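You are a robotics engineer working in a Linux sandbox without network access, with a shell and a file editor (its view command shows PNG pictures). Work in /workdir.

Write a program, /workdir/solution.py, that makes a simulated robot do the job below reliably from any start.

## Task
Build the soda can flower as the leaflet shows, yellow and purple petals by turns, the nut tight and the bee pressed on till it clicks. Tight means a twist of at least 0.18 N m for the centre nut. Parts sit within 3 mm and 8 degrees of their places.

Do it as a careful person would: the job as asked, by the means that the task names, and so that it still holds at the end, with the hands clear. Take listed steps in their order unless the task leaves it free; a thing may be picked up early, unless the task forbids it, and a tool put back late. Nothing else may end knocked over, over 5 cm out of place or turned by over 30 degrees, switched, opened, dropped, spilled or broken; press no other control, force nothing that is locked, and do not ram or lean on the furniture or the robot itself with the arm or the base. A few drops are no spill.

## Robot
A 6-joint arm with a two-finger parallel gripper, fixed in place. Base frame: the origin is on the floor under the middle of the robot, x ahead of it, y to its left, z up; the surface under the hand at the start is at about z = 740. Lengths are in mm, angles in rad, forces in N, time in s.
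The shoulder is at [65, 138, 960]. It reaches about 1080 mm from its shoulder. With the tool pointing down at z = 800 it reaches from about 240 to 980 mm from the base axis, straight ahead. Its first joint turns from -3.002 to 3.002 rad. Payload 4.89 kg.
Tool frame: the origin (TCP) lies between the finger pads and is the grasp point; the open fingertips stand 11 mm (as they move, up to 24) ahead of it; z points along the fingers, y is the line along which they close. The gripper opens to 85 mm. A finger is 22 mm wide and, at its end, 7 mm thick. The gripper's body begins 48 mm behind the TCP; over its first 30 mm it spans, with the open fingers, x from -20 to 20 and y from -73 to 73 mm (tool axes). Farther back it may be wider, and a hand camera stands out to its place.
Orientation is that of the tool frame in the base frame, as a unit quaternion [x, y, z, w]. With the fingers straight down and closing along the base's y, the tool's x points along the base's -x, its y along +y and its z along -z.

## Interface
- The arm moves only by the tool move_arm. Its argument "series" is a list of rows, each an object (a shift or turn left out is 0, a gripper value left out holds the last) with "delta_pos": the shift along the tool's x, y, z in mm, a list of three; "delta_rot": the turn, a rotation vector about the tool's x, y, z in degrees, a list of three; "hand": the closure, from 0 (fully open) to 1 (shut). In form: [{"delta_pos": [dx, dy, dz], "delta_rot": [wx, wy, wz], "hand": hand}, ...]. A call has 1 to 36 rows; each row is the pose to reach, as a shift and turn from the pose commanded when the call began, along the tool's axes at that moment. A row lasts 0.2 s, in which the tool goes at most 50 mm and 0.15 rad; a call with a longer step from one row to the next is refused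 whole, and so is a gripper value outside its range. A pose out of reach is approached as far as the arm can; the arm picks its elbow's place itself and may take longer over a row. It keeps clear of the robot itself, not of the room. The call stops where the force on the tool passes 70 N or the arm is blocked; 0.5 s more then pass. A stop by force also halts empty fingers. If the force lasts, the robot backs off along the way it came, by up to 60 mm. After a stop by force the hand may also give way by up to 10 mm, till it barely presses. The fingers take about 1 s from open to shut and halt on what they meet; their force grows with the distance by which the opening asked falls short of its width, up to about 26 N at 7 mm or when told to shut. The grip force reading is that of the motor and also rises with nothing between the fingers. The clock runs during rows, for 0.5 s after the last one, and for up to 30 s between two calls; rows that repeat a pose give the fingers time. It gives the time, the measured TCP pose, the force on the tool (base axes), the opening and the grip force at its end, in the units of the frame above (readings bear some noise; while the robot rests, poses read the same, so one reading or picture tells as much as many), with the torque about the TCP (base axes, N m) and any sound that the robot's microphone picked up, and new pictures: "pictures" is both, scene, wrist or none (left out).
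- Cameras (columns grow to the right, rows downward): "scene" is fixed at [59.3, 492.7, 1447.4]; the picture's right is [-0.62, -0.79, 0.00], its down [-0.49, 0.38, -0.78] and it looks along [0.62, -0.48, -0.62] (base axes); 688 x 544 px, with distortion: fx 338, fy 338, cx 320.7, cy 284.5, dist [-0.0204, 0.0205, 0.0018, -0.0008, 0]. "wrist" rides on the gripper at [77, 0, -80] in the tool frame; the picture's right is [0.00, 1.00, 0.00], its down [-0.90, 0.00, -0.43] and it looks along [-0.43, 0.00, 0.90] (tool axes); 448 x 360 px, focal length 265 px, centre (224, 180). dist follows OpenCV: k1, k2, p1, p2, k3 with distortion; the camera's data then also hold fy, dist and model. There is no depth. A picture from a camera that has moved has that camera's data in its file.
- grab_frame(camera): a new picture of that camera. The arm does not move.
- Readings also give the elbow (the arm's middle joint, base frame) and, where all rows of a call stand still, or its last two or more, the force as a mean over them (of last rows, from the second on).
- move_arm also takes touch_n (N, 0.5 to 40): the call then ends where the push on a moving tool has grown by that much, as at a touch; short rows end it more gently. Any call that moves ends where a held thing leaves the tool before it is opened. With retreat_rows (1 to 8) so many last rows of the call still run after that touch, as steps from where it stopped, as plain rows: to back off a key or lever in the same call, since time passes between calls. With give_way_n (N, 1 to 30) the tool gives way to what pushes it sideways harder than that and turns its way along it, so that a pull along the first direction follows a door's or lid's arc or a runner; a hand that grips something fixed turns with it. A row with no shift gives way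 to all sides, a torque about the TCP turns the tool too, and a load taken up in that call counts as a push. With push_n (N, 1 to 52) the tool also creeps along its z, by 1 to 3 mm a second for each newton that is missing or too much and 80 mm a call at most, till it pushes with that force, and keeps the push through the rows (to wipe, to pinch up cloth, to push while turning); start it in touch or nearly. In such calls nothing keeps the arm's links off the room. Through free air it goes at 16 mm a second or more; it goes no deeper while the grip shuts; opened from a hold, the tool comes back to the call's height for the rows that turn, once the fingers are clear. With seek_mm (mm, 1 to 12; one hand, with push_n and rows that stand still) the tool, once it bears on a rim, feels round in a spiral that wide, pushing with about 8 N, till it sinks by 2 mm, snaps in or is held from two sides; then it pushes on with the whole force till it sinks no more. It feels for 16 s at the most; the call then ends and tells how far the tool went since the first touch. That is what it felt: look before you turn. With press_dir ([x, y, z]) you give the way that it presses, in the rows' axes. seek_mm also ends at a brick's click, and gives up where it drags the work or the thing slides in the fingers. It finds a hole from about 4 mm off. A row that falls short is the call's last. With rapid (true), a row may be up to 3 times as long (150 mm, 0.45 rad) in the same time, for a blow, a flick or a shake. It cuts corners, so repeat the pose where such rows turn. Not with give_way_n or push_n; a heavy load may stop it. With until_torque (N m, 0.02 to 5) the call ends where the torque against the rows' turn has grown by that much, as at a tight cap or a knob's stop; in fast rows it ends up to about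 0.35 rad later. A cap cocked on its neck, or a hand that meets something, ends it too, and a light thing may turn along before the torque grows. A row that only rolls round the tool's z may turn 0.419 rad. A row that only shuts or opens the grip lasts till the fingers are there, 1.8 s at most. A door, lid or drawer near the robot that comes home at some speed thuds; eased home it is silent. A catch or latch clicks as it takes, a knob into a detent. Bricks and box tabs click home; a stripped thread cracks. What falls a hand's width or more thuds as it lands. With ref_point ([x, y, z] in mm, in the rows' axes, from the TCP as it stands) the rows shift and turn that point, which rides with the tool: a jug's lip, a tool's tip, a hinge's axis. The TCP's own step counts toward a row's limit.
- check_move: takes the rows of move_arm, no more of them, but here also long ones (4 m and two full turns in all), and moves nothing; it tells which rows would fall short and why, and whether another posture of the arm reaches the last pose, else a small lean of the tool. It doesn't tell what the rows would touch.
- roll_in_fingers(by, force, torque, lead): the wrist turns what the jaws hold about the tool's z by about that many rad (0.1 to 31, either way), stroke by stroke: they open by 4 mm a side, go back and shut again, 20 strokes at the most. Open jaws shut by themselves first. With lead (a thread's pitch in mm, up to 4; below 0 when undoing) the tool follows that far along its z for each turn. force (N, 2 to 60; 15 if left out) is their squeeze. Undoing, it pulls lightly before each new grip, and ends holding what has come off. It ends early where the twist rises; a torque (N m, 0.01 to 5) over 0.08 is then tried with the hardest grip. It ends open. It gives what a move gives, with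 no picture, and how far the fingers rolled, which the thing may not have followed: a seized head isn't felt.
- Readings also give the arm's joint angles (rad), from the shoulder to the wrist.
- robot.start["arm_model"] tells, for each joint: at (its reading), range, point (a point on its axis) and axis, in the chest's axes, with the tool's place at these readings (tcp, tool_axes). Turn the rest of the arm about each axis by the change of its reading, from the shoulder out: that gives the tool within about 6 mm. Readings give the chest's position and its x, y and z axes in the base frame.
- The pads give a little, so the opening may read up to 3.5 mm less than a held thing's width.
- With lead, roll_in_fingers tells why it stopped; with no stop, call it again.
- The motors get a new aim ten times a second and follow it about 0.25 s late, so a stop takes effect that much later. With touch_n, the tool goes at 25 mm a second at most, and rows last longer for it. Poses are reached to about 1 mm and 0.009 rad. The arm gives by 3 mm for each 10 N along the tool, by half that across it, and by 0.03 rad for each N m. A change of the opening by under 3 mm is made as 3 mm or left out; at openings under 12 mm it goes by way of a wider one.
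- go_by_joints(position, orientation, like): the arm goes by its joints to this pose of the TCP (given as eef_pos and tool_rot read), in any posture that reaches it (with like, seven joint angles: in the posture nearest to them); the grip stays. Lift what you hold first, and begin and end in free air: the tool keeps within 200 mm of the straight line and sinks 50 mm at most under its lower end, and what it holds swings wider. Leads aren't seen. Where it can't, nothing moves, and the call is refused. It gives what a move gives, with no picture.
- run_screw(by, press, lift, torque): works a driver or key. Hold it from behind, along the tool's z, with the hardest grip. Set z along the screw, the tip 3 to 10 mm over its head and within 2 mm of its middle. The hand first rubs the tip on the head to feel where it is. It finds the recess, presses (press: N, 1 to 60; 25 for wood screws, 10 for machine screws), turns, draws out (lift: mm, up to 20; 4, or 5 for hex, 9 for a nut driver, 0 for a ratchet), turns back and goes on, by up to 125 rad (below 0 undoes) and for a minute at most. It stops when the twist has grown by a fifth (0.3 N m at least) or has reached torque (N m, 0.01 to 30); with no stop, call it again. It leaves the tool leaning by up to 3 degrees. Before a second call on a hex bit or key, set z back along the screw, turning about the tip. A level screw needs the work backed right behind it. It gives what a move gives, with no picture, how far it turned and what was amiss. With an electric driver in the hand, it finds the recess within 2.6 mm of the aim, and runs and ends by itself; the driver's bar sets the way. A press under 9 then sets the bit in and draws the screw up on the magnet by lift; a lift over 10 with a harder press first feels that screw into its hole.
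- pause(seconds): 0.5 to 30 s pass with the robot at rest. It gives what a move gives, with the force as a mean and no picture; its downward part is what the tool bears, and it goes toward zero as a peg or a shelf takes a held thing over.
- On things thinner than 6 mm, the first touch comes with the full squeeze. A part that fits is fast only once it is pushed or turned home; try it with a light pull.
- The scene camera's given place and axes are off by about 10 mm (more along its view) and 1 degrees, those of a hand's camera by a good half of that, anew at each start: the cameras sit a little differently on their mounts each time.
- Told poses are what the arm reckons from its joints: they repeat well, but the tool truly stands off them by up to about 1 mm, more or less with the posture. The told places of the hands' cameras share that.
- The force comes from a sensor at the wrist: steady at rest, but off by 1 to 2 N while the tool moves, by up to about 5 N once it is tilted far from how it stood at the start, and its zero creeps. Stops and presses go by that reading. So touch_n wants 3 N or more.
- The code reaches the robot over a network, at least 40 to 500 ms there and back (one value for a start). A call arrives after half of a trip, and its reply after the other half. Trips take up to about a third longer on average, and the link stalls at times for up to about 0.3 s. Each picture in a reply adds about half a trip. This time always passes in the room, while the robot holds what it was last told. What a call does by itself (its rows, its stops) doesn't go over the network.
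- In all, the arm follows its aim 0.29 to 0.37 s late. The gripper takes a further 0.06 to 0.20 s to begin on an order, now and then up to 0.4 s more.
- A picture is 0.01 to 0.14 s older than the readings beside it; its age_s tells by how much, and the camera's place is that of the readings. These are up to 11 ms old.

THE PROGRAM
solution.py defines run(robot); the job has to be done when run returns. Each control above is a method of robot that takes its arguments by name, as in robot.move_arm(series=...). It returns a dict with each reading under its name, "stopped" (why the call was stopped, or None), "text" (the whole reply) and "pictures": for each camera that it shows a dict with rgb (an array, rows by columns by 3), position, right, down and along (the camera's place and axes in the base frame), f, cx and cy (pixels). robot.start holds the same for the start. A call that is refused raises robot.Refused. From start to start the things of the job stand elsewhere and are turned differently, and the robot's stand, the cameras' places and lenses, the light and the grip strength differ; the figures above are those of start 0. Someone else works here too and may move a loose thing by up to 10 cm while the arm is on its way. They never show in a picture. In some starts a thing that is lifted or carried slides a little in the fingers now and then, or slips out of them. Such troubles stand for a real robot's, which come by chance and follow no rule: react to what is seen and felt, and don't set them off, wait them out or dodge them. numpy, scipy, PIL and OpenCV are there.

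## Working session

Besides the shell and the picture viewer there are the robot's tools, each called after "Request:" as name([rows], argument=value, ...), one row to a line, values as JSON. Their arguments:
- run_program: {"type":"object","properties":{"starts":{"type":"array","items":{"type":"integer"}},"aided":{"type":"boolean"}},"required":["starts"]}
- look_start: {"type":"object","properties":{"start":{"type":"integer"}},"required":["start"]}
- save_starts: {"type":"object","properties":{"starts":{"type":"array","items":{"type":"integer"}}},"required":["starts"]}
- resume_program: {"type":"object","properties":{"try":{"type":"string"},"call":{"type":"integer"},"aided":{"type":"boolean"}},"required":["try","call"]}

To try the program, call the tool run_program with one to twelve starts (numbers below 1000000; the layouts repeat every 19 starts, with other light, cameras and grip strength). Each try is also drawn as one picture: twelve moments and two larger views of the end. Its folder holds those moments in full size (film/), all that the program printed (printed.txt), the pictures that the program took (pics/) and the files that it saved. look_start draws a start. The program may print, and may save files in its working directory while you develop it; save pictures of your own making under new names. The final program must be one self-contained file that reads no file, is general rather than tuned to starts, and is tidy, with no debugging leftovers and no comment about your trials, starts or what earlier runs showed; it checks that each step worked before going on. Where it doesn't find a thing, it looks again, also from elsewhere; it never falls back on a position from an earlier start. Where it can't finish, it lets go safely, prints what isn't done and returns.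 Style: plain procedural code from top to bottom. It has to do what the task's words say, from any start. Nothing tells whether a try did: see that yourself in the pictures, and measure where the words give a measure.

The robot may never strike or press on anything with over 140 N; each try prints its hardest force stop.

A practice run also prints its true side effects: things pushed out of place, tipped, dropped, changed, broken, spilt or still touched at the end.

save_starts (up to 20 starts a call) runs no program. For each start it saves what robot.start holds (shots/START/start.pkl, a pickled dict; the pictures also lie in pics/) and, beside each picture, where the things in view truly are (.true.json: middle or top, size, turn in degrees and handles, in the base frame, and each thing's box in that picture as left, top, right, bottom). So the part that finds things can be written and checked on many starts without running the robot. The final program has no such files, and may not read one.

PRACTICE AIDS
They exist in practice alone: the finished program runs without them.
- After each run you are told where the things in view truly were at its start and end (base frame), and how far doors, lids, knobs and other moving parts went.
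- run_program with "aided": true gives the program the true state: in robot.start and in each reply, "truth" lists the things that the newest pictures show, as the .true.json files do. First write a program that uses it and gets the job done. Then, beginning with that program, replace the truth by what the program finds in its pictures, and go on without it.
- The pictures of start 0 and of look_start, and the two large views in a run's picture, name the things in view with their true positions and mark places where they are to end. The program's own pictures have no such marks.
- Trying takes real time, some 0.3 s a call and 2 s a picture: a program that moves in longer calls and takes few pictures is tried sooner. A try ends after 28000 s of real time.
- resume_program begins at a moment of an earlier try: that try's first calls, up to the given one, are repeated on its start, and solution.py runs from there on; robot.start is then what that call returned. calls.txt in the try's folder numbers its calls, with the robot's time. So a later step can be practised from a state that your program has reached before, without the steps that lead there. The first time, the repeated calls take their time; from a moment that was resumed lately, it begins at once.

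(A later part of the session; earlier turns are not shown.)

```bash
cd /workdir && cat src/20_motion.py src/30_vision.py
```

```text
# ---------------------------------------------------------------- geometry

UP = np.array([0.0, 0.0, 1.0])
TOOL_DOWN = np.diag([-1.0, 1.0, -1.0])
CAMERA_AT = np.array([77.0, 0.0, -80.0])
CAMERA_AXES = np.array([[0.0, 1.0, 0.0], [-0.9028, 0.0, -0.43], [-0.43, 0.0, 0.9028]]).T

state = SimpleNamespace()


class Stuck(Exception):
    """The job cannot go on."""


class Setback(Exception):
    """A step did not work, or a thing is not where it was; a new look round may help."""


def unit(v):
    return v / (np.linalg.norm(v, axis=-1, keepdims=True) + 1e-12)


def wrap(angle, period=360.0):
    return (angle + period / 2) % period - period / 2


def turn(vector):
    """Rotation matrix of a rotation vector in degrees."""
    return Rotation.from_rotvec(np.radians(vector)).as_matrix()


def heading(v):
    return np.degrees(np.arctan2(v[1], v[0]))


def spoke(angle):
    """Level unit vectors at these headings."""
    a = np.radians(angle)
    return np.stack([np.cos(a), np.sin(a), 0.0 * a], -1)


def angle_between(a, b):
    return np.degrees(np.arccos(np.clip(unit(a) @ unit(b), -1, 1)))


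def level(point, z):
    return np.array([point[0], point[1], z], float)


def apart(a, b):
    return np.hypot(a[0] - b[0], a[1] - b[1])


def attitude(yaw, pitch=0.0, roll=0.0):
    return turn([0, 0, yaw]) @ turn([0, pitch, 0]) @ turn([roll, 0, 0])


def compose(outer, inner):
    return outer[0] + outer[1] @ inner[0], outer[1] @ inner[1]


def inverse(pose):
    return -pose[1].T @ pose[0], pose[1].T


def shifted(pose, shift):
    return pose[0] + shift, pose[1]


def backed(pose, distance):
    """The tool pose drawn back along its fingers."""
    return shifted(pose, -distance * pose[1][:, 2])


def swing(a, b):
    """The angle between two orientations."""
    return np.degrees(np.arccos(np.clip((np.trace(a.T @ b) - 1) / 2, -1, 1)))


def downward(yaw=0.0, pitch=0.0):
    """Tool pointing down; its camera looks along the heading yaw, raised by pitch."""
    return attitude(yaw, -pitch) @ TOOL_DOWN


def fingertip(gap):
    """How far the fingertips stand ahead of the TCP at this opening."""
    return np.interp(gap, [0, 14, 26, 43, 60, 85], [24.0, 24.1, 23.7, 22.2, 19.0, 11.0])


# ---------------------------------------------------------------- arm

def arm_posture(p, R):
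    """First and last joint angle, spare reach (none if the arm would meet itself), and points along the wrist and forearm."""
    centre = p - 242 * R[:, 2]
    out = centre - state.shoulder
    first = heading(out) - np.degrees(np.arcsin(min(1.0, 133.5 / np.hypot(out[0], out[1]))))
    side = spoke(first + 90)
    inward = unit(np.cross(side, R[:, 2]))
    last = np.degrees(np.arctan2(np.cross(inward, R[:, 0]) @ R[:, 2], inward @ R[:, 0]))
    knuckle = centre + 100 * inward
    forearm_end = knuckle - 133.5 * side
    span = np.linalg.norm(forearm_end - state.shoulder)
    links = np.array([centre, knuckle, knuckle - 70 * side, forearm_end])
    folded = min(span, np.hypot(out[0], out[1])) < 190 or abs(R[:, 2] @ side) > 0.87
    return first, last, -np.inf if folded else 812 - span, links


def lean_and_yaw(p, R):
    """Splits an orientation into a lean from the vertical and a yaw that the last joint can follow."""
    axis = np.cross(-UP, R[:, 2])
    lean = unit(axis) * angle_between(-UP, R[:, 2])
    yaw = heading((turn(-lean) @ R @ TOOL_DOWN)[:, 0])
    first, last, _, _ = arm_posture(p, R)
    return lean, first - last + wrap(yaw - first + last)


def poses_between(start, end, step=45.0):
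    (p0, R0), (p1, R1) = start, end
    lean0, yaw0 = lean_and_yaw(p0, R0)
    lean1, yaw1 = lean_and_yaw(p1, R1)
    sweep = np.linalg.norm(lean1 - lean0) + abs(yaw1 - yaw0)
    count = int(max(1, np.ceil(np.linalg.norm(p1 - p0) / step), np.ceil(sweep / 7.8)))
    return [(p0 + s * (p1 - p0), turn(lean0 + s * (lean1 - lean0)) @ downward(yaw0 + s * (yaw1 - yaw0)))
            for s in np.arange(1, count + 1) / count]


def tool_pose():
    return np.array(state.reply["eef_pos"], float), Rotation.from_quat(state.reply["tool_rot"]).as_matrix()


def finger_gap():
    return state.reply["finger_gap"]


def take_reply(reply, aim=None):
    """Keeps the reply and follows the commanded pose, which the rows are counted from."""
    state.reply = reply
    state.clicks += any(line.startswith("heard") and ("snap" in line or "click" in line) for line in reply["text"].splitlines())
    p, R = tool_pose()
    if aim is None or reply["stopped"] or np.linalg.norm(p - aim[0]) > 2.5:
        state.aim = (p, R)
    else:
        drift = Rotation.from_matrix(R @ aim[1].T).as_rotvec(degrees=True)
        state.aim = (aim[0] + 0.3 * (p - aim[0]), turn(0.3 * drift) @ aim[1])
    return reply


def run_poses(poses, gap=None, look=False, **options):
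    """Drives through the poses; tells whether the arm got to the end."""
    for begin in range(0, len(poses), 36):
        p0, R0 = state.aim
        part = poses[begin:begin + 36]
        rows = [{"delta_pos": (R0.T @ (p - p0)).tolist(),
                 "delta_rot": Rotation.from_matrix(R0.T @ R).as_rotvec(degrees=True).tolist()} for p, R in part]
        if gap is not None:
            for row in rows:
                row["hand"] = float(np.clip(1 - gap / 85, 0, 1))
        pictures = "wrist" if look and begin + 36 >= len(poses) else "none"
        reply = take_reply(state.robot.move_arm(series=rows, pictures=pictures, **options), part[-1])
        if state.load and "left the tool" in (reply["stopped"] or ""):
            kind, state.load = state.load.kind, None
            raise Setback("the " + kind + " slipped out of the fingers")
        if reply["stopped"] or np.linalg.norm(tool_pose()[0] - part[-1][0]) > 8:
            return False
    return True


def move(pose, step=45.0, **options):
    """Straight move of the TCP."""
    poses = poses_between(state.aim, pose, step)
    return run_poses(poses + poses[-1:], **options)


def feel(pose, step=4.5, force=4):
    """Slow straight move that ends at a touch; tells whether it met nothing."""
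    return run_poses(poses_between(state.aim, pose, step), touch_n=force)


def hover(pose, miss, look=False):
    """Comes to rest at the tool pose; miss gives the error that is left, and its ratio to what is allowed.

    The joints stick, so the tool comes down the same way again and again until it stands true.
    """
    side = spoke(heading(pose[0]) + 45)
    move(shifted(pose, 6 * UP), step=12)
    correction = -6 * UP
    for attempt in range(40):
        run_poses([shifted(state.aim, correction + shift) for shift in (6 * UP + 4.5 * side, 6 * UP, 3 * UP, 0, 0, 0)], look=look)
        error, ratio = miss()
        if ratio < 1 + attempt / 35:
            break
        correction = -error * max(0.25, 0.8 / (1 + attempt))
    return error


def sink(heights, force):
    """Goes straight down by way of these heights; tells whether it got there with less than this force."""
    rest = np.array(state.reply["wrist_force"])
    for z in heights:
        run_poses([(level(state.aim[0], z), state.aim[1])] * 2)
        if np.linalg.norm(state.reply["wrist_force"] - rest) > force:
            return False
    return True


def set_gap(gap, look=False):
    run_poses([state.aim], gap=gap, look=look)
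    return finger_gap()


# ---------------------------------------------------------------- pictures

# Colours as (log red/green, log blue/green, log green), each relative to the table top.
PALETTE = {
    "table": [(0.0, 0.0, 0.1), (0.0, -0.01, -0.35), (0.01, -0.01, -0.8)],
    "white": [(0.11, 0.11, 0.3)],
    "grey": [(0.125, 0.08, -0.15), (0.12, 0.08, -0.5)],
    "wood": [(0.25, -0.17, 0.15), (0.17, -0.06, 0.25), (0.31, -0.33, -0.3), (0.2, -0.42, -0.45)],
    "yellow": [(0.2, -1.2, -0.1), (0.13, -0.62, 0.25)],
    "green": [(-0.62, -0.46, -0.2), (-0.4, -0.25, -0.9), (-0.3, -0.27, 0.0)],
    "purple": [(0.45, 0.65, -0.85), (0.3, 0.42, 0.0)],
    "brown": [(0.35, 0.0, -0.85), (0.25, 0.05, -0.7), (0.26, -0.05, -1.2)],
    "clay": [(0.62, -0.3, -0.2)],
    "black": [(0.12, 0.08, -1.55)],
}
FLAGS = {name: 1 << index for index, name in enumerate([*PALETTE, "dark", "hidden"])}
HIDDEN = FLAGS["hidden"]


def log_colours(rgb):
    red, green, blue = cv2.split(np.log(rgb.astype(np.float32) + 12))
    return cv2.merge([red - green, blue - green, green])


def table_tint(pictures):
    """The commonest greenish tint in the pictures."""
    tints = np.concatenate([log_colours(rgb[:220:4, ::4]).reshape(-1, 3)[:, :2] for rgb in pictures])
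    tint = np.median(tints[(tints[:, 0] < 0) & (tints[:, 1] < 0.05)], 0)
    return np.median(tints[np.linalg.norm(tints - tint, axis=1) < 0.06], 0)


def colour_labels(rgb):
    """Flags each pixel with its nearest colour, and as dark where it is darker than all round it."""
    colours = log_colours(cv2.GaussianBlur(rgb, (0, 0), 0.6))
    colours[..., :2] -= state.tint
    table = np.hypot(colours[..., 0], colours[..., 1]) < 0.06
    colours[..., 2] -= np.percentile(colours[table, 2], 60) if table.sum() > 500 else np.log(170)
    scale = np.float32([1.0, 0.6, 0.25])
    samples = np.float32([sample for name in PALETTE for sample in PALETTE[name]]) * scale
    owner = np.uint16([FLAGS[name] for name in PALETTE for _ in PALETTE[name]])
    nearness = (colours * scale).reshape(-1, 3) @ samples.T - (samples ** 2).sum(1) / 2
    light = cv2.GaussianBlur(rgb.max(2), (0, 0), 0.6)
    dark = light < 0.68 * cv2.morphologyEx(light, cv2.MORPH_CLOSE, disc(13))
    return owner[nearness.argmax(1)].reshape(rgb.shape[:2]) | np.uint16(FLAGS["dark"]) * dark


def take_view(reply):
    """The wrist picture of a reply, with its colour labels and the pose of tool and camera."""
    picture = reply["pictures"]["wrist"]
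    told = np.column_stack([picture["right"], picture["down"], picture["along"]])
    view = SimpleNamespace(p=np.array(reply["eef_pos"], float), R=Rotation.from_matrix(told @ CAMERA_AXES.T).as_matrix(),
                           gap=reply["finger_gap"], f=picture["f"], middle=np.array([picture["cx"], picture["cy"]]),
                           smooth=cv2.GaussianBlur(picture["rgb"].astype(np.float32), (0, 0), 0.7),
                           labels=colour_labels(picture["rgb"]))
    place_camera(view, state.mount)
    half, tip = view.gap / 2, fingertip(view.gap)
    for side in (-1, 1):
        corners = [(x, side * y, z) for x in (-12, 12) for y, z in
                   [(half - 0.7, tip + 1), (half + 8.5, tip + 1), (half + 20, tip - 50), (half - 0.7, tip - 50)]]
        pixels = np.round(project(view, view.p + np.array(corners) @ view.R.T)).astype(np.int32)
        cv2.fillConvexPoly(view.labels, cv2.convexHull(pixels), HIDDEN)
    view.labels[[0, -1]] = view.labels[:, [0, -1]] = HIDDEN
    return view


def place_camera(view, mount):
    """Sets the view's camera by the mount's error: a shift and a turn in the camera's own axes."""
    axes = view.R @ CAMERA_AXES
    view.eye = view.p + view.R @ CAMERA_AT + axes @ mount[:3]
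    view.axes = axes @ turn(mount[3:])


def in_hand(view):
    """The view in the tool's frame, for measuring what the fingers hold."""
    return SimpleNamespace(**{**vars(view), "eye": (view.eye - view.p) @ view.R, "axes": view.R.T @ view.axes})


def without_wood(view):
    """The view with the colour of wood taken out, so that light and shade on wood make no edges."""
    wooden = among(view.labels, "wood")
    wood = unit(np.median(view.smooth[wooden], 0)) if wooden.any() else np.zeros(3)
    return SimpleNamespace(**{**vars(view), "smooth": np.float32(view.smooth - (view.smooth @ wood)[..., None] * wood)})


def project(view, points):
    local = (points - view.eye) @ view.axes
    return view.middle + view.f * local[..., :2] / np.maximum(local[..., 2:], 1.0)


def on_level(view, pixels, z):
    """Where the lines of sight through these pixels meet the height z."""
    rays = np.insert((pixels - view.middle) / view.f, 2, 1.0, axis=-1) @ view.axes.T
    return view.eye + rays * (z - view.eye[2]) / np.minimum(rays[..., 2:], -0.05)


def labels_at(view, points):
    pixels = (project(view, points) + 0.5).astype(np.int32)
    rows, columns = view.labels.shape
    return view.labels[pixels[..., 1].clip(0, rows - 1), pixels[..., 0].clip(0, columns - 1)]


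def among(labels, names):
    return labels & sum(FLAGS[name] for name in names.split()) > 0


def disc(radius):
    return cv2.getStructuringElement(cv2.MORPH_ELLIPSE, (2 * radius + 1, 2 * radius + 1))


def blobs(view, names, z, least, most):
    """Middles of the patches of these colours that cover so many square mm at the height z."""
    mask = cv2.morphologyEx(among(view.labels, names).astype(np.uint8), cv2.MORPH_OPEN, np.ones((2, 2), np.uint8))
    found = []
    for contour in cv2.findContours(mask, cv2.RETR_LIST, cv2.CHAIN_APPROX_SIMPLE)[0]:
        if len(contour) > 2 and cv2.contourArea(contour, oriented=True) < 0:
            rim = on_level(view, cv2.convexHull(contour)[:, 0].astype(float), z)
            moments = cv2.moments(rim[:, :2].astype(np.float32))
            if least < moments["m00"] < most:
                found.append([moments["m10"] / moments["m00"], moments["m01"] / moments["m00"], z])
    return found


# ---------------------------------------------------------------- fitting shapes to pictures

def colour_match(marks, positions, rotations, views):
    """For each pose, how well every group of marked points shows its colours: 0 to 1."""
    score = np.ones(len(positions))
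    for points, names in marks:
        world = points @ rotations.transpose(0, 2, 1) + positions[:, None]
        labels = np.concatenate([labels_at(view, world) for view in views], 1)
        seen = np.maximum((labels != HIDDEN).sum(1), 0.5 * len(points))
        score *= 0.03 + 0.97 * among(labels, names).sum(1) / seen
    return score ** (1 / len(marks))


def pose_match(marks, pose, views):
    return colour_match(marks, pose[0][None], pose[1][None], views)[0]


def search_pose(marks, guesses, views, spread, frame=np.eye(3), tries=160):
    """Random search round the best guess; spread holds three shifts and three turns in the frame's axes."""
    positions, rotations = np.array([g[0] for g in guesses]), np.array([g[1] for g in guesses])
    best = colour_match(marks, positions, rotations, views).argmax()
    p, R = positions[best], rotations[best]
    random = np.random.default_rng(0)
    for share in (1.0, 0.7, 0.45, 0.3, 0.18):
        steps = random.normal(size=(tries, 6)) * spread * share
        steps[0] = 0
        steps = (steps.reshape(-1, 3) @ frame.T).reshape(-1, 6)
        scores = colour_match(marks, p + steps[:, :3], turn(steps[:, 3:]) @ R, views)
        step = steps[scores >= max(np.sort(scores)[-8], scores.max() - 0.04)].mean(0)
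        p, R = p + step[:3], turn(step[3:]) @ R
    return pose_match(marks, (p, R), views), (p, R)


def edge_match(curve, positions, rotations, views):
    """For each pose, how well edges near the curve run along it; directions are complex numbers, squared to drop their sense."""
    score = np.zeros(len(positions))
    for view in views:
        across = ((cv2.Sobel(view.smooth, -1, 1, 0) + 1j * cv2.Sobel(view.smooth, -1, 0, 1)) ** 2).sum(2)
        across = gaussian_filter(across / (abs(across) + 80 ** 2) * (view.labels != HIDDEN), 2)
        here, ahead = (project(view, points @ rotations.transpose(0, 2, 1) + positions[:, None]) @ [1, 1j]
                       for points in (curve[0], curve[0] + curve[1]))
        found = across[(here.imag + 0.5).astype(int).clip(0, len(across) - 1), (here.real + 0.5).astype(int).clip(0, len(across.T) - 1)]
        score -= (found * np.exp(-2j * np.angle(ahead - here))).real.mean(1)
    return score / len(views)


def edges_near(view, points, tangents, reach):
    """The strongest edge within reach pixels across each point: its pixel, normal and weight."""
    pixels = project(view, points)
    normals = unit(project(view, points + 0.1 * tangents) - pixels)[:, ::-1] * [-1, 1]
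    steps = np.arange(-reach - 1, reach + 1.01, 0.25)
    grid = (pixels[:, None] + normals[:, None] * steps[:, None]).astype(np.float32)
    profile = cv2.remap(view.smooth, grid[..., 0], grid[..., 1], cv2.INTER_CUBIC)
    slope, steps = np.linalg.norm(profile[:, 8:] - profile[:, :-8], axis=2), steps[4:-4]
    peak = (slope * np.exp(-(steps / reach) ** 2 / 2)).argmax(1)
    strength = slope[np.arange(len(peak)), peak]
    crest = (abs(steps - steps[peak][:, None]) <= 1) * np.maximum(slope - 0.6 * strength[:, None], 0) + 1e-9
    offset = (crest * steps).sum(1) / crest.sum(1)
    weight = np.clip((strength - 8) / 35, 0, 1) * (abs(steps[peak]) < reach)
    return pixels + normals * offset[:, None], normals, weight


def brightening(view, points):
    """How many pixels below these points the picture turns from dark to light."""
    steps = np.arange(-3, 3.01, 0.1)
    grid = (project(view, points)[:, None] + steps[:, None] * [0, 1]).astype(np.float32)
    slope = np.gradient(cv2.remap(view.smooth, grid[..., 0], grid[..., 1], cv2.INTER_CUBIC).mean((0, 2)))
    peak = np.where(abs(steps) < 1.5, slope, -np.inf).argmax()
    crest = np.maximum(slope - slope[peak] / 2, 0) * (abs(steps - steps[peak]) < 1.2)
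    return crest @ steps / (crest.sum() + 1e-9)


def visible_outline(outline, pose, view):
    """Points and tangents of the outline, in the base frame, that the fingers leave in view."""
    p, R = pose
    points, tangents = outline(R.T @ (view.eye - p))
    points, tangents = points @ R.T + p, tangents @ R.T
    seen = labels_at(view, points) != HIDDEN
    return points[seen], tangents[seen]


def fit_pose(outline, guess, views, spread, frame=np.eye(3), reaches=(4, 3, 2, 1.5)):
    """Fits the outline to the edges in the views; gives the share of it that lies on an edge, and the pose."""
    prior = np.kron(np.eye(2), frame) * spread
    x, pose, share = np.zeros(6), guess, 0.0
    for reach in reaches:
        rows, errors, weights = [], [], []
        for view in views:
            points, tangents = visible_outline(outline, pose, view)
            if len(points):
                pixels, normals, weight = edges_near(view, points, tangents, reach)
                here = project(view, points)
                pull = np.stack([((project(view, points + 0.01 * e) - here) * normals).sum(1) * 100 for e in np.eye(3)], 1)
                rows.append(np.hstack([pull, np.radians(np.cross(points - pose[0], pull))]) @ prior)
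                errors.append(((pixels - here) * normals).sum(1))
                weights.append(weight)
        if sum(map(len, rows)) < 12:
            return 0.0, guess
        rows, weights = np.vstack(rows), np.concatenate(weights)
        targets = np.concatenate(errors) + rows @ x
        for scale in (reach / 2, reach / 3, reach / 4, reach / 4):
            trust = weights / (1 + ((targets - rows @ x) / scale) ** 2)
            x = np.linalg.solve(rows.T * trust @ rows + np.eye(6), rows.T @ (trust * targets))
        step = prior @ x
        pose = guess[0] + step[:3], turn(step[3:]) @ guess[1]
        share = np.mean((abs(targets - rows @ x) < 0.9) & (weights > 0.15))
    return share, pose
```

```bash
cd /workdir && cat src/40_parts.py src/50_survey.py
```

```text
# ---------------------------------------------------------------- shapes of the parts
# A ring part's origin is the middle of its underside. A petal's origin is the foot of its
# knob, with z up the knob and x towards the blade.

TABLE_Z, STEM_TOP, HUB_THICK, SLOT_RADIUS, DOME_HOLE = 740.0, 934.0, 14.0, 44.0, 13.0
KNOB_RADIUS, KNOB_HEIGHT = 6.27, 16.45
TAB = np.array([4.77, 2.4, -11.7])
TAB_END = TAB * UP
SLOT = np.array([5.3, 2.75])
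STEM_OVER_HUB = 40.8
TAB_AIM = np.array([0.31, 0.02, 1.3])

# Blades as stations along x, with the half width and the height of the edge there.
PETAL_BLADE = ([7, 14, 22, 30, 38, 46, 54, 60, 65, 68], [5.1, 7.7, 11.6, 14.5, 16.05, 15.7, 13.2, 9.5, 5.3, 2.2],
               [3.1, 5.85, 8.45, 11.05, 13.2, 14.9, 15.85, 16.3, 16.5, 16.5])
LEAF_BLADE = ([14, 22, 30, 38, 46, 54, 60, 65], [6.5, 9.9, 12.6, 14.0, 13.6, 10.7, 7.4, 3.3],
              [4.4, 6.7, 8.8, 10.8, 12.8, 13.3, 13.6, 13.4])
SEPAL_BLADE = [13, 18, 23, 28, 33], [5.3, 6.6, 7.2, 6.9, 5.1], [3.8, 4.7, 5.7, 6.5, 6.8]


def ring(radius, z, count=12, first=0.0):
    return radius * spoke(first + np.arange(count) * 360 / count) + z * UP


def arms(radii, z, count):
    return np.vstack([ring(radius, z, count) for radius in radii])


def arc(radius, z, angles):
    return radius * spoke(angles) + z * UP, spoke(angles + 90)


def circle(radius, z, count=28):
    return arc(radius, z, np.arange(count) * 360 / count)


def flanks(radius, heights, eye):
    """The two sides of an upright cylinder as the eye sees them."""
    aside = np.degrees(np.arccos(min(1.0, radius / np.hypot(eye[0], eye[1]))))
    points = np.array([radius * spoke(heading(eye) + s * aside) + z * UP for s in (-1, 1) for z in heights])
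    return points, np.tile(UP, (len(points), 1))


def joined(*curves):
    return np.vstack([c[0] for c in curves]), np.vstack([c[1] for c in curves])


def blade(xs, across, margin=0.0, form=PETAL_BLADE):
    """Points on a blade; across runs from -1 to 1."""
    stations, halves, heights = form
    return np.array([[x, a * (np.interp(x, stations, halves) + margin), np.interp(x, stations, heights)]
                     for x in xs for a in across])


def knob_outline(eye):
    far_top = arc(KNOB_RADIUS, KNOB_HEIGHT, heading(-eye) + np.linspace(-70, 70, 11))
    near_foot = arc(KNOB_RADIUS, 0.0, heading(eye) + np.linspace(-60, 60, 7))
    return joined(far_top, near_foot, flanks(KNOB_RADIUS, np.linspace(3, 15, 7), eye))


def tab_outline(eye):
    """The edges that bound the tab as the eye sees it, as far as the knob leaves them in sight."""
    points, tangents = [], []
    for axis, along in enumerate(np.eye(3)[[1, 0]]):
        for side in (-1, 1):
            face, facing = side * TAB * np.eye(3)[axis], side * eye[axis] > TAB[axis]
            if facing != (eye[2] < TAB[2]):
                points += [face + TAB_END + s * along * TAB for s in np.linspace(-0.55, 0.55, 7)]
                tangents += [along] * 7
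            for end in (-1, 1):
                if facing and end * eye @ along < TAB @ along:
                    points += [face + end * along * TAB + z * UP for z in np.linspace(-10.5, -5, 6)]
                    tangents += [UP] * 6
    points, tangents = np.reshape(points, (-1, 3)), np.reshape(tangents, (-1, 3))
    passing = points - (eye - points) * points[:, 2:] / np.maximum(eye[2] - points[:, 2:], 1e-6)
    seen = np.hypot(passing[:, 0], passing[:, 1]) > KNOB_RADIUS + 0.8
    return points[seen], tangents[seen]


def blade_edges(xs, form=PETAL_BLADE):
    behind, points, ahead = (blade(xs + step, (-1, 1), 0.0, form) for step in (-2, 0, 2))
    return points, unit(ahead - behind)


def collar_outline(form, count, height):
    """The top of a collar and the edges of the blades round it."""
    points, tangents = blade_edges(np.arange(form[0][0], form[0][-1], 4.0), form)
    blades = [(points @ attitude(yaw).T, tangents @ attitude(yaw).T) for yaw in np.arange(count) * 360 / count]
    return joined(*blades, circle(9, height), circle(4.4, height - 1, 16))


def petal_outline(eye):
    return joined(blade_edges(np.linspace(10, 64, 19)), knob_outline(eye))


def whole_petal_outline(eye):
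    return joined(petal_outline(eye), tab_outline(eye))


def petal_top_outline(eye):
    """What shows of a petal's knob and blade between the fingers."""
    far_top = arc(KNOB_RADIUS, KNOB_HEIGHT, heading(-eye) + np.linspace(-60, 60, 9))
    near_foot = arc(KNOB_RADIUS, 0.0, heading(eye) + np.linspace(-50, 50, 7))
    return joined(far_top, near_foot, blade_edges(np.linspace(28, 66, 11)))


def held_petal_outline(eye):
    return joined(tab_outline(eye), petal_top_outline(eye))


def slot_outline(index):
    out, along = spoke(36 * index), spoke(36 * index + 90)
    points = [(SLOT_RADIUS + r) * out + s * SLOT[1] * along for r in (-3, -1, 1, 3) for s in (-1, 1)]
    points += [(SLOT_RADIUS + r * SLOT[0]) * out + s * along for r in (-1, 1) for s in (-0.8, 0.8)]
    return np.array(points) + (HUB_THICK - 0.9) * UP, np.array([out] * 8 + [along] * 4)


def hub_outline(eye, free=range(10)):
    points, tangents = circle(54.65, HUB_THICK, 20)
    return joined((points - 4 * tangents, tangents), (points + 4 * tangents, tangents), *map(slot_outline, free))


def slot_window(index, eye):
    """The edges of the patch in which the eye sees through a slot."""
    middle, axes = SLOT_RADIUS * spoke(36 * index), attitude(36 * index)
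    eye = (eye - middle) @ axes
    sides = [(x, s * SLOT[1], 0) for x in np.arange(-4.5, 4.6, 0.5) for s in (-1, 1)]
    ends = [(s * SLOT[0], y, 0) for y in (-1.5, -0.5, 0.5, 1.5) for s in (-1, 1)]
    along = np.array([(1.0, 0, 0)] * len(sides) + [(0, 1.0, 0)] * len(ends))
    edges = []
    for z, other in ((HUB_THICK - 1, 0), (0, HUB_THICK - 1)):
        rim = np.array(sides + ends) + z * UP
        passing = rim + (eye - rim) * (other - z) / (eye[2] - z)
        seen = (abs(passing[:, :2]) < SLOT - 0.8 * along[:, :2]).all(1)
        edges.append((rim[seen] @ axes.T + middle, along[seen] @ axes.T))
    return joined(*edges)


def raised_hub_outline(eye, free):
    """The hub against what lies below it: its rim and the windows of its free slots."""
    points, tangents = circle(54.65, HUB_THICK, 20)
    return joined(*[(points + s * tangents, tangents) for s in (-6.5, -4, 4, 6.5)], *[slot_window(index, eye) for index in free])


def wing_points(grow, count):
    a = np.radians(np.arange(count) * 360 / count)
    return np.vstack([np.column_stack([-1.0 + grow * 7.0 * np.cos(a), side * (12.2 + grow * 10.8 * np.sin(a)),
                                       27.4 + 0 * a]) for side in (-1, 1)])


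def bee_outline(eye):
    points = wing_points(1.0, 20)
    tangents = np.vstack([np.roll(wing, 1, 0) - np.roll(wing, -1, 0) for wing in np.split(points, 2)])
    return points, unit(tangents)


def tube_outline(eye):
    """A spacer seen from any side: its flanks, the end that faces the eye and the rim of the other end."""
    near, far = (16.0, 0.0) if eye[2] > 8 else (0.0, 16.0)
    return joined(flanks(8.5, np.linspace(2, 14, 6), eye), circle(4.4, near, 12), arc(8.5, near, heading(-eye) + np.linspace(-70, 70, 9)),
                  arc(8.5, far, heading(eye) + np.linspace(-70, 70, 9)))


def stand_outline(eye):
    return joined(circle(66.0, 54.0, 48), circle(57.0, 53.0, 32))


def stem_outline(eye):
    top = STEM_TOP - TABLE_Z
    return joined(flanks(4.0, top - np.arange(2, 11, 2), eye), arc(4.0, top - 0.8, heading(-eye) + np.linspace(-80, 80, 13)))


KNOB_MARKS = np.vstack([ring(3.5, z, 4) for z in (4, 9, 14)])
ANY_BUT = {name: " ".join(other for other in PALETTE if other != name) for name in PALETTE}


def slot_match(hub, views):
    """How well the views show a slot's mouth or a knob at each of the hub's ten places."""
    mouth = np.array([(x, y, -0.5) for x in (-3, 0, 3) for y in (-1.5, 1.5)])
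    seats = SLOT_RADIUS * spoke(36 * np.arange(10)) + HUB_THICK * UP
    poses = hub[0] + seats @ hub[1].T, np.array([hub[1] @ attitude(36 * index) for index in range(10)])
    return np.maximum(colour_match([(mouth, ANY_BUT["wood"] + " dark")], *poses, views),
                      colour_match([(KNOB_MARKS, "brown black")], *poses, views)).mean()


def petal_marks(colour):
    return [(KNOB_MARKS, "brown black"),
            (blade((14, 20, 27, 34, 41, 48, 54), (-0.7, -0.25, 0.25, 0.7)), colour + " white"),
            (blade((16, 24, 32, 40, 48, 56, 63), (-1, 1), 3.5), ANY_BUT[colour].replace("white", ""))]


def shape(**facts):
    """What is known of a kind of part.

    marks: groups of points with the colours that they show. outline: its edges, for an eye.
    sure: the least score that counts as a match.
    seeds: colours, height and area of the patch that gives it away; middle: that patch's middle.
    rests: pitch, roll and height of the middle as it may lie; play: how far it may be off that.
    period: the turn after which it looks the same. bulk: spheres (x, y, z, radius) that cover it.
    width, opening, tips: how it is gripped. downs: penalty, pitch and roll for setting it down.
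    """
    usual = dict(sure=0.55, middle=0 * UP, rests=[(0, 0, 0)], play=0.0, downs=[(0, 0, 0)], hull=np.zeros((1, 3)))
    return SimpleNamespace(**{**usual, **facts})


SHAPES = {
    "spacer": shape(
        marks=[(ring(7, 16), "wood yellow"), (ring(1.2, 15, 4), "dark"), (ring(19, 8), "table")],
        outline=lambda eye: joined(circle(8.5, 16), circle(4.4, 15, 16)), seeds=[("wood yellow", 9, 120, 700)],
        period=0, width=16.5, opening=34, tips=5, bulk=[(0, 0, 8, 11)]),
    "leaves": shape(
        marks=[(np.array([(s * x, y, 7) for s in (-1, 1) for x in (30, 40, 50) for y in (-6, 0, 6)]), "green white"),
               (ring(1.2, 11, 4), "dark"),
               (np.array([(x, s * y, 7) for s in (-1, 1) for x, y in ((-45, 21), (-18, 16), (0, 19), (18, 16), (45, 21))]), "table")],
        outline=lambda eye: collar_outline(LEAF_BLADE, 2, 12), seeds=[("green white", 8, 1500, 4200)],
        period=180, width=17.9, opening=34, tips=4, bulk=[(x, 0, 6, 14) for x in range(-56, 57, 16)]),
    "calyx": shape(
        marks=[(arms((17, 23, 29), 9, 5), "green white"), (ring(1.2, 15, 4), "dark"),
               (np.vstack([ring(30, 9, 5, 36), ring(48, 9, 10)]), "table")],
        outline=lambda eye: collar_outline(SEPAL_BLADE, 5, 16), seeds=[("green white", 9, 1500, 4800)],
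        period=72, width=17.7, opening=30, tips=9, bulk=[(*point, 13) for point in arms((10, 28), 6, 5)]),
    "hub": shape(
        marks=[(np.vstack([ring(28, 14), ring(46, 14, 10, 18)]), "wood yellow white"),
               (arms((42, 44, 46), 13.5, 10), "dark"), (ring(66, 7, 16), ANY_BUT["wood"])],
        outline=hub_outline, seeds=[("wood white", 12, 7500, 13000)],
        period=36, width=26, opening=42, tips=16, bulk=[(*point, 7) for point in arms((24, 37, 48), 7, 20)] + [(0, 0, 13, 14)]),
    "dome": shape(
        marks=[(arms((9, 17), 14, 8), "white grey"), (ring(1.2, 13.6, 4), "dark"), (ring(35, 8, 16), "table")],
        outline=lambda eye: joined(circle(4.4, 13.6), circle(21.5, 16)), seeds=[("white grey", 12, 1100, 3200)],
        period=0, width=52, opening=68, tips=3, bulk=[(*point, 13) for point in ring(15, 8, 6)]),
    "nut": shape(
        marks=[(ring(10, 14), "brown"), (ring(1.2, 13.5, 4), "dark"), (ring(23, 8, 16), "table")],
        outline=lambda eye: joined(circle(13.7, 14, 36), circle(4.2, 14, 16)), seeds=[("brown black", 9, 450, 1300)],
        period=0, width=27.5, opening=44, tips=6.5, bulk=[(0, 0, 7, 15)]),
    "bee": shape(
        marks=[(wing_points(0.55, 8), "white grey"), (ring(1.8, 21, 5) + [11.6, 0, 0], "dark"),
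               (ring(1.8, 21, 5) + [-9.5, 0, 0], "yellow wood"), (ring(34, 20, 16), "table")],
        outline=bee_outline, seeds=[("white yellow", 26, 120, 1300)],
        period=360, width=47.6, opening=66, tips=12, bulk=[(0, y, 22, 12) for y in (-13, 0, 13)] + [(0, 0, 8, 10)]),
    "stand": shape(
        marks=[(ring(62, 54, 24), "clay brown"), (arms((25, 45), 52, 8), "grey")],
        outline=stand_outline, seeds=[("clay", 50, 11000, 20000)], period=0,
        bulk=[(*point, 14) for z, rim in ((14, 44), (40, 52)) for point in arms((25, rim), z, 20)] + [(0, 0, z, 5) for z in range(60, 191, 10)]),
}
PETAL = dict(period=360, width=12.7, bulk=[(0, 0, 9, 8), (0, 0, -6, 6)] + [(*point, 6) for point in blade(range(16, 68, 10), (-0.6, 0.6))],
             hull=np.vstack([blade(PETAL_BLADE[0], (-1, 1)), ring(KNOB_RADIUS, 0), ring(KNOB_RADIUS, KNOB_HEIGHT),
                             [TAB * (x, y, 1) for x in (-1, 1) for y in (-1, 1)]]))
for colour in ("yellow", "purple"):
    SHAPES[colour] = shape(
        **PETAL, marks=petal_marks(colour), outline=petal_outline, seeds=[(colour, 22, 250, 2200)], middle=np.array([38, 0, 12]),
        rests=[(3, 0, 31), (4, 0, 22), (22, 0, 10), (42, 0, -2)], play=1.0, opening=18.5, tips=8.5, downs=[(0, 22, 0)])

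# Tumbled parts are gripped from a side that is to come up. turns: that side, and how far along it
# the fingers begin. leans: how the tool may lean to it. tips: height of the fingers' lowest corner.
SHAPES["petal on its side"] = shape(
    **PETAL, outline=whole_petal_outline,
    marks=[(KNOB_MARKS, "brown black"), (np.array([(x, 0, z) for x in (-2.5, 2.5) for z in (-9, -6, -3)]), "wood"),
           (np.array([(-13, 0, -10), (-13, 0, -4), (-13, 0, 13), (-13, 0, 19), (13, 0, 19), (0, 0, 26)]), "table"),
           (np.array([(x, 0, z) for x in (-9, 9) for z in (-10, -6)] + [(0, 0, -17)]), ANY_BUT["wood"]),
           (blade((22, 32, 42, 52), (-0.6, 0, 0.6)), "yellow purple white dark")],
    seeds=[("wood", 8, 40, 330), ("brown", 8, 80, 400)], middle=2 * UP, rests=[(-13.6, roll, 6.3) for roll in (-90, 90)], play=0.3,
    sure=0.35, opening=19, turns=[(UP, 9.5)], leans=(5, 2, 8), tips=-5.2,
    downs=[(3 * abs(roll), 20 - abs(roll) / 2, roll) for roll in (-13, -9, -5, 5, 9, 13)] + [(200, -13.6, roll) for roll in (-90, 90)])
SHAPES["petal on edge"] = shape(
    **{**PETAL, "width": 2.0}, outline=whole_petal_outline, seeds=[], opening=15, downs=[(0, -13.6, roll) for roll in (-90, 90)])
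SHAPES["overturned petal"] = shape(
    **{**PETAL, "width": 9.6}, outline=lambda eye: joined(blade_edges(np.linspace(14, 64, 18)), tab_outline(eye)),
    marks=[(blade((16, 24, 32, 40, 48, 56), (-0.6, 0, 0.6)), "white grey wood"), (ring(1.5, -9, 4), "wood white"),
           (ring(5.5, 9, 8), "brown black wood"), (blade((20, 30, 40, 50, 60, 72), (-1, 1), 4.5), "table")],
    seeds=[("white grey", 5, 700, 2200)], middle=np.array([38, 0, 12]), rests=[(0, 180, 4.5)], play=0.3,
    opening=17, turns=[(spoke(90), -5), (spoke(-90), -5)], leans=(20, 12, 28), tips=-2,
    downs=[(abs(roll) - 90, -13.6, roll) for roll in (-115, -105, -95, 95, 105, 115)])
SHAPES["spacer on its side"] = shape(
    marks=[(np.vstack([ring(5, z, 4, 45) for z in (2.5, 13.5)]), "wood yellow"), (ring(0.8, 0, 3), "dark wood"),
           (np.array([(x, 0, z) for x in (-15, 15) for z in (-5, 8, 21)] + [(0, 0, -9), (0, 0, 25)]), "table")],
    outline=tube_outline, seeds=[("wood yellow", 9, 120, 700)], middle=8 * UP, rests=[(0, 90, 8.5)], period=180,
    sure=0.62, width=16.5, opening=30, turns=[(UP, 0.5), (-UP, -15.5)], leans=(30, 22, 38), tips=-6.7, bulk=[(0, 0, 8, 11)],
    downs=[(0, 0, 0), (0, 0, 180), (200, 0, 90)], hull=np.vstack([ring(8.5, 0), ring(8.5, 16)]))


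# ---------------------------------------------------------------- finding the parts

CELL = 6.0
GRID = np.stack(np.meshgrid(np.arange(180, 1230, CELL), np.arange(-860, 600, CELL), [TABLE_Z], indexing="ij"), -1)[:, :, 0]
NEEDED = {"stand": 1, "hub": 1, "spacer": 3, "leaves": 2, "calyx": 1, "dome": 1, "nut": 1, "bee": 1, "yellow": 5, "purple": 5}
PETALS = ("yellow", "purple")
TUMBLED = {"petal on its side": PETALS, "petal on edge": PETALS, "overturned petal": PETALS, "spacer on its side": ("spacer",)}


def cell_of(point):
    index = np.round((np.asarray(point)[:2] - GRID[0, 0, :2]) / CELL).astype(int)
    return tuple(np.clip(index, 0, np.array(GRID.shape[:2]) - 1))


def morph(mask, operation, radius):
    return cv2.morphologyEx(mask.astype(np.uint8), operation, disc(round(radius / CELL))) > 0


def map_table(views):
    """Maps where the table is, where it is bare, and where wood, paper or something big stands on it."""
    labels = np.array([labels_at(view, GRID) for view in views])
    seen = np.maximum((labels != HIDDEN).sum(0), 1)
    bare = morph(among(labels, "table").sum(0) > 0.2 * seen, cv2.MORPH_OPEN, 6)
    _, patches, stats, _ = cv2.connectedComponentsWithStats(bare.astype(np.uint8))
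    bare = patches == 1 + stats[1:, cv2.CC_STAT_AREA].argmax()
    corners = cv2.boxPoints(cv2.minAreaRect(cv2.findNonZero(bare.astype(np.uint8))))
    top = cv2.fillConvexPoly(np.zeros(bare.shape, np.uint8), np.round(corners).astype(np.int32), 1) > 0
    covered = top & ~morph(bare, cv2.MORPH_OPEN, 12)
    big = morph(morph(covered, cv2.MORPH_OPEN, 80), cv2.MORPH_DILATE, 36) & covered
    wood = sum(among(labels_at(view, GRID + 19 * UP), "wood") for view in views) > 0.55 * seen
    state.table = SimpleNamespace(top=top, bare=bare, big=big, wood=wood, white=among(labels, "white grey").sum(0) > 0.5 * seen)


def views_of(point, views, count):
    """The nearest views that show the point and what is round it."""
    showing = [view for view in views if np.mean(labels_at(view, point + ring(25, 0, 6)) != HIDDEN) > 0.8]
    return sorted(showing, key=lambda view: np.linalg.norm(view.eye - point))[:count]


def seeds_for(kind, views):
    """Places on the table where patches of the part's colours lie."""
    near_table = morph(state.table.bare, cv2.MORPH_DILATE, 72) & ~state.table.big
    seeds = []
    for names, height, least, most in SHAPES[kind].seeds:
        points = np.array([point for view in views for point in blobs(view, names, TABLE_Z + height, least, most)
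                           if near_table[cell_of(point)] and angle_between(view.eye - point, UP) < 58])
        while len(points):
            near = np.linalg.norm(points[:, None] - points, axis=2) < 8 + np.sqrt(least) / 6
            group = near[near.sum(1).argmax()]
            seeds.append(points[group].mean(0))
            points = points[~group]
    return seeds


def middle_of(kind, pose):
    return pose[0] + pose[1] @ SHAPES[kind].middle


def spread_of(kind, shift, twist):
    """How far a loose part may be off a guess: three shifts and three turns."""
    shape = SHAPES[kind]
    return [shift, shift, 0.2 + 0.7 * shift * shape.play, twist * shape.play, twist * shape.play, twist if shape.period else 0]


def search_part(kind, seed, views):
    """The best match for a part near the seed, from the colours alone."""
    shape = SHAPES[kind]
    turns = [(attitude(yaw, pitch, roll), z) for pitch, roll, z in shape.rests
             for yaw in np.arange(0, shape.period or 1, 3 if kind == "hub" else 12)]
    guesses = [(level(seed, TABLE_Z + z) + shift - R @ shape.middle, R)
               for R, z in turns for shift in [0 * UP, *ring(4.5, 0, 6), *ring(9, 0, 10)]]
    return search_pose(shape.marks, guesses, views, spread_of(kind, 2.8, 5))


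def measure_part(kind, pose, views):
    """Fits a loose part to the views; gives how sure the fit is, and the pose."""
    shape, fits = SHAPES[kind], []
    for yaw in (0, -12, 12, -24, 24) if kind in TUMBLED else (0,):
        share, fitted = fit_pose(shape.outline, (pose[0], attitude(yaw) @ pose[1]), views, spread_of(kind, 4, 5.5), reaches=(3, 2, 1.5))
        fits.append((pose_match(shape.marks, fitted, views) ** 2 * (0.5 + 0.5 * share), fitted))
    return max(fits, key=lambda fit: fit[0])


def find_parts(kind, views, least, count=4):
    """All parts of a kind that the views show, the surest first; each is fitted to so many views."""
    found = []
    for seed in seeds_for(kind, views):
        near = views_of(seed, views, count)
        score, pose = search_part(kind, seed, near) if near else (0, None)
        if score ** 2 > least:
            score, pose = measure_part(kind, pose, near)
            found.append(SimpleNamespace(kind=kind, score=score, pose=pose))
    parts = []
    for part in sorted(found, key=lambda part: -part.score):
        if part.score > least and all(apart(middle_of(kind, part.pose), middle_of(kind, other.pose)) > 18 for other in parts):
            parts.append(part)
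    return parts


# ---------------------------------------------------------------- calibration

def calibrate(views, hub):
    """Finds how the camera really sits on the hand from the hub's slots; gives the views that showed them, and the misfit."""
    def hub_pose(x):
        return hub.pose[0] + [x[6], x[7], 0.0], turn([0, 0, x[8]]) @ hub.pose[1]

    points, tangents = hub_outline(UP)
    sightings = []
    for view in views:
        place_camera(view, state.mount)
        seeds = [hub.pose[0]] + [seed for seed in blobs(view, "wood white", TABLE_Z + 12, 6500, 15000) if apart(seed, hub.pose[0]) < 40]
        score, pose = max((search_part("hub", seed, [view]) for seed in seeds), key=lambda fit: fit[0])
        share, (p, R) = fit_pose(hub_outline, pose, [view], [5, 5, 15, 1, 1, 3], reaches=(4, 2.5, 2, 1.5))
        if score > 0.5 and share > 0.6:
            R = R @ turn([0, 0, -36 * round(heading(hub.pose[1].T @ R[:, 0]) / 36)])
            pixels, normals, weight = edges_near(view, points @ R.T + p, tangents @ R.T, 1.5)
            sightings.append((view, pixels, normals, weight * (labels_at(view, points @ R.T + p) != HIDDEN)))

    def misfit(x):
        p, R = hub_pose(x)
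        errors = [x[:6] / [8, 8, 12, 0.7, 0.7, 0.7]]
        for view, pixels, normals, weight in sightings:
            place_camera(view, x[:6])
            errors.append(((project(view, points @ R.T + p) - pixels) * normals).sum(1) * weight)
        return np.concatenate(errors)

    result = least_squares(misfit, np.r_[state.mount, 0, 0, 0], loss="soft_l1", f_scale=0.5)
    state.mount, hub.pose = result.x[:6], hub_pose(result.x)
    return [sighting[0] for sighting in sightings], np.median(abs(result.fun))
```

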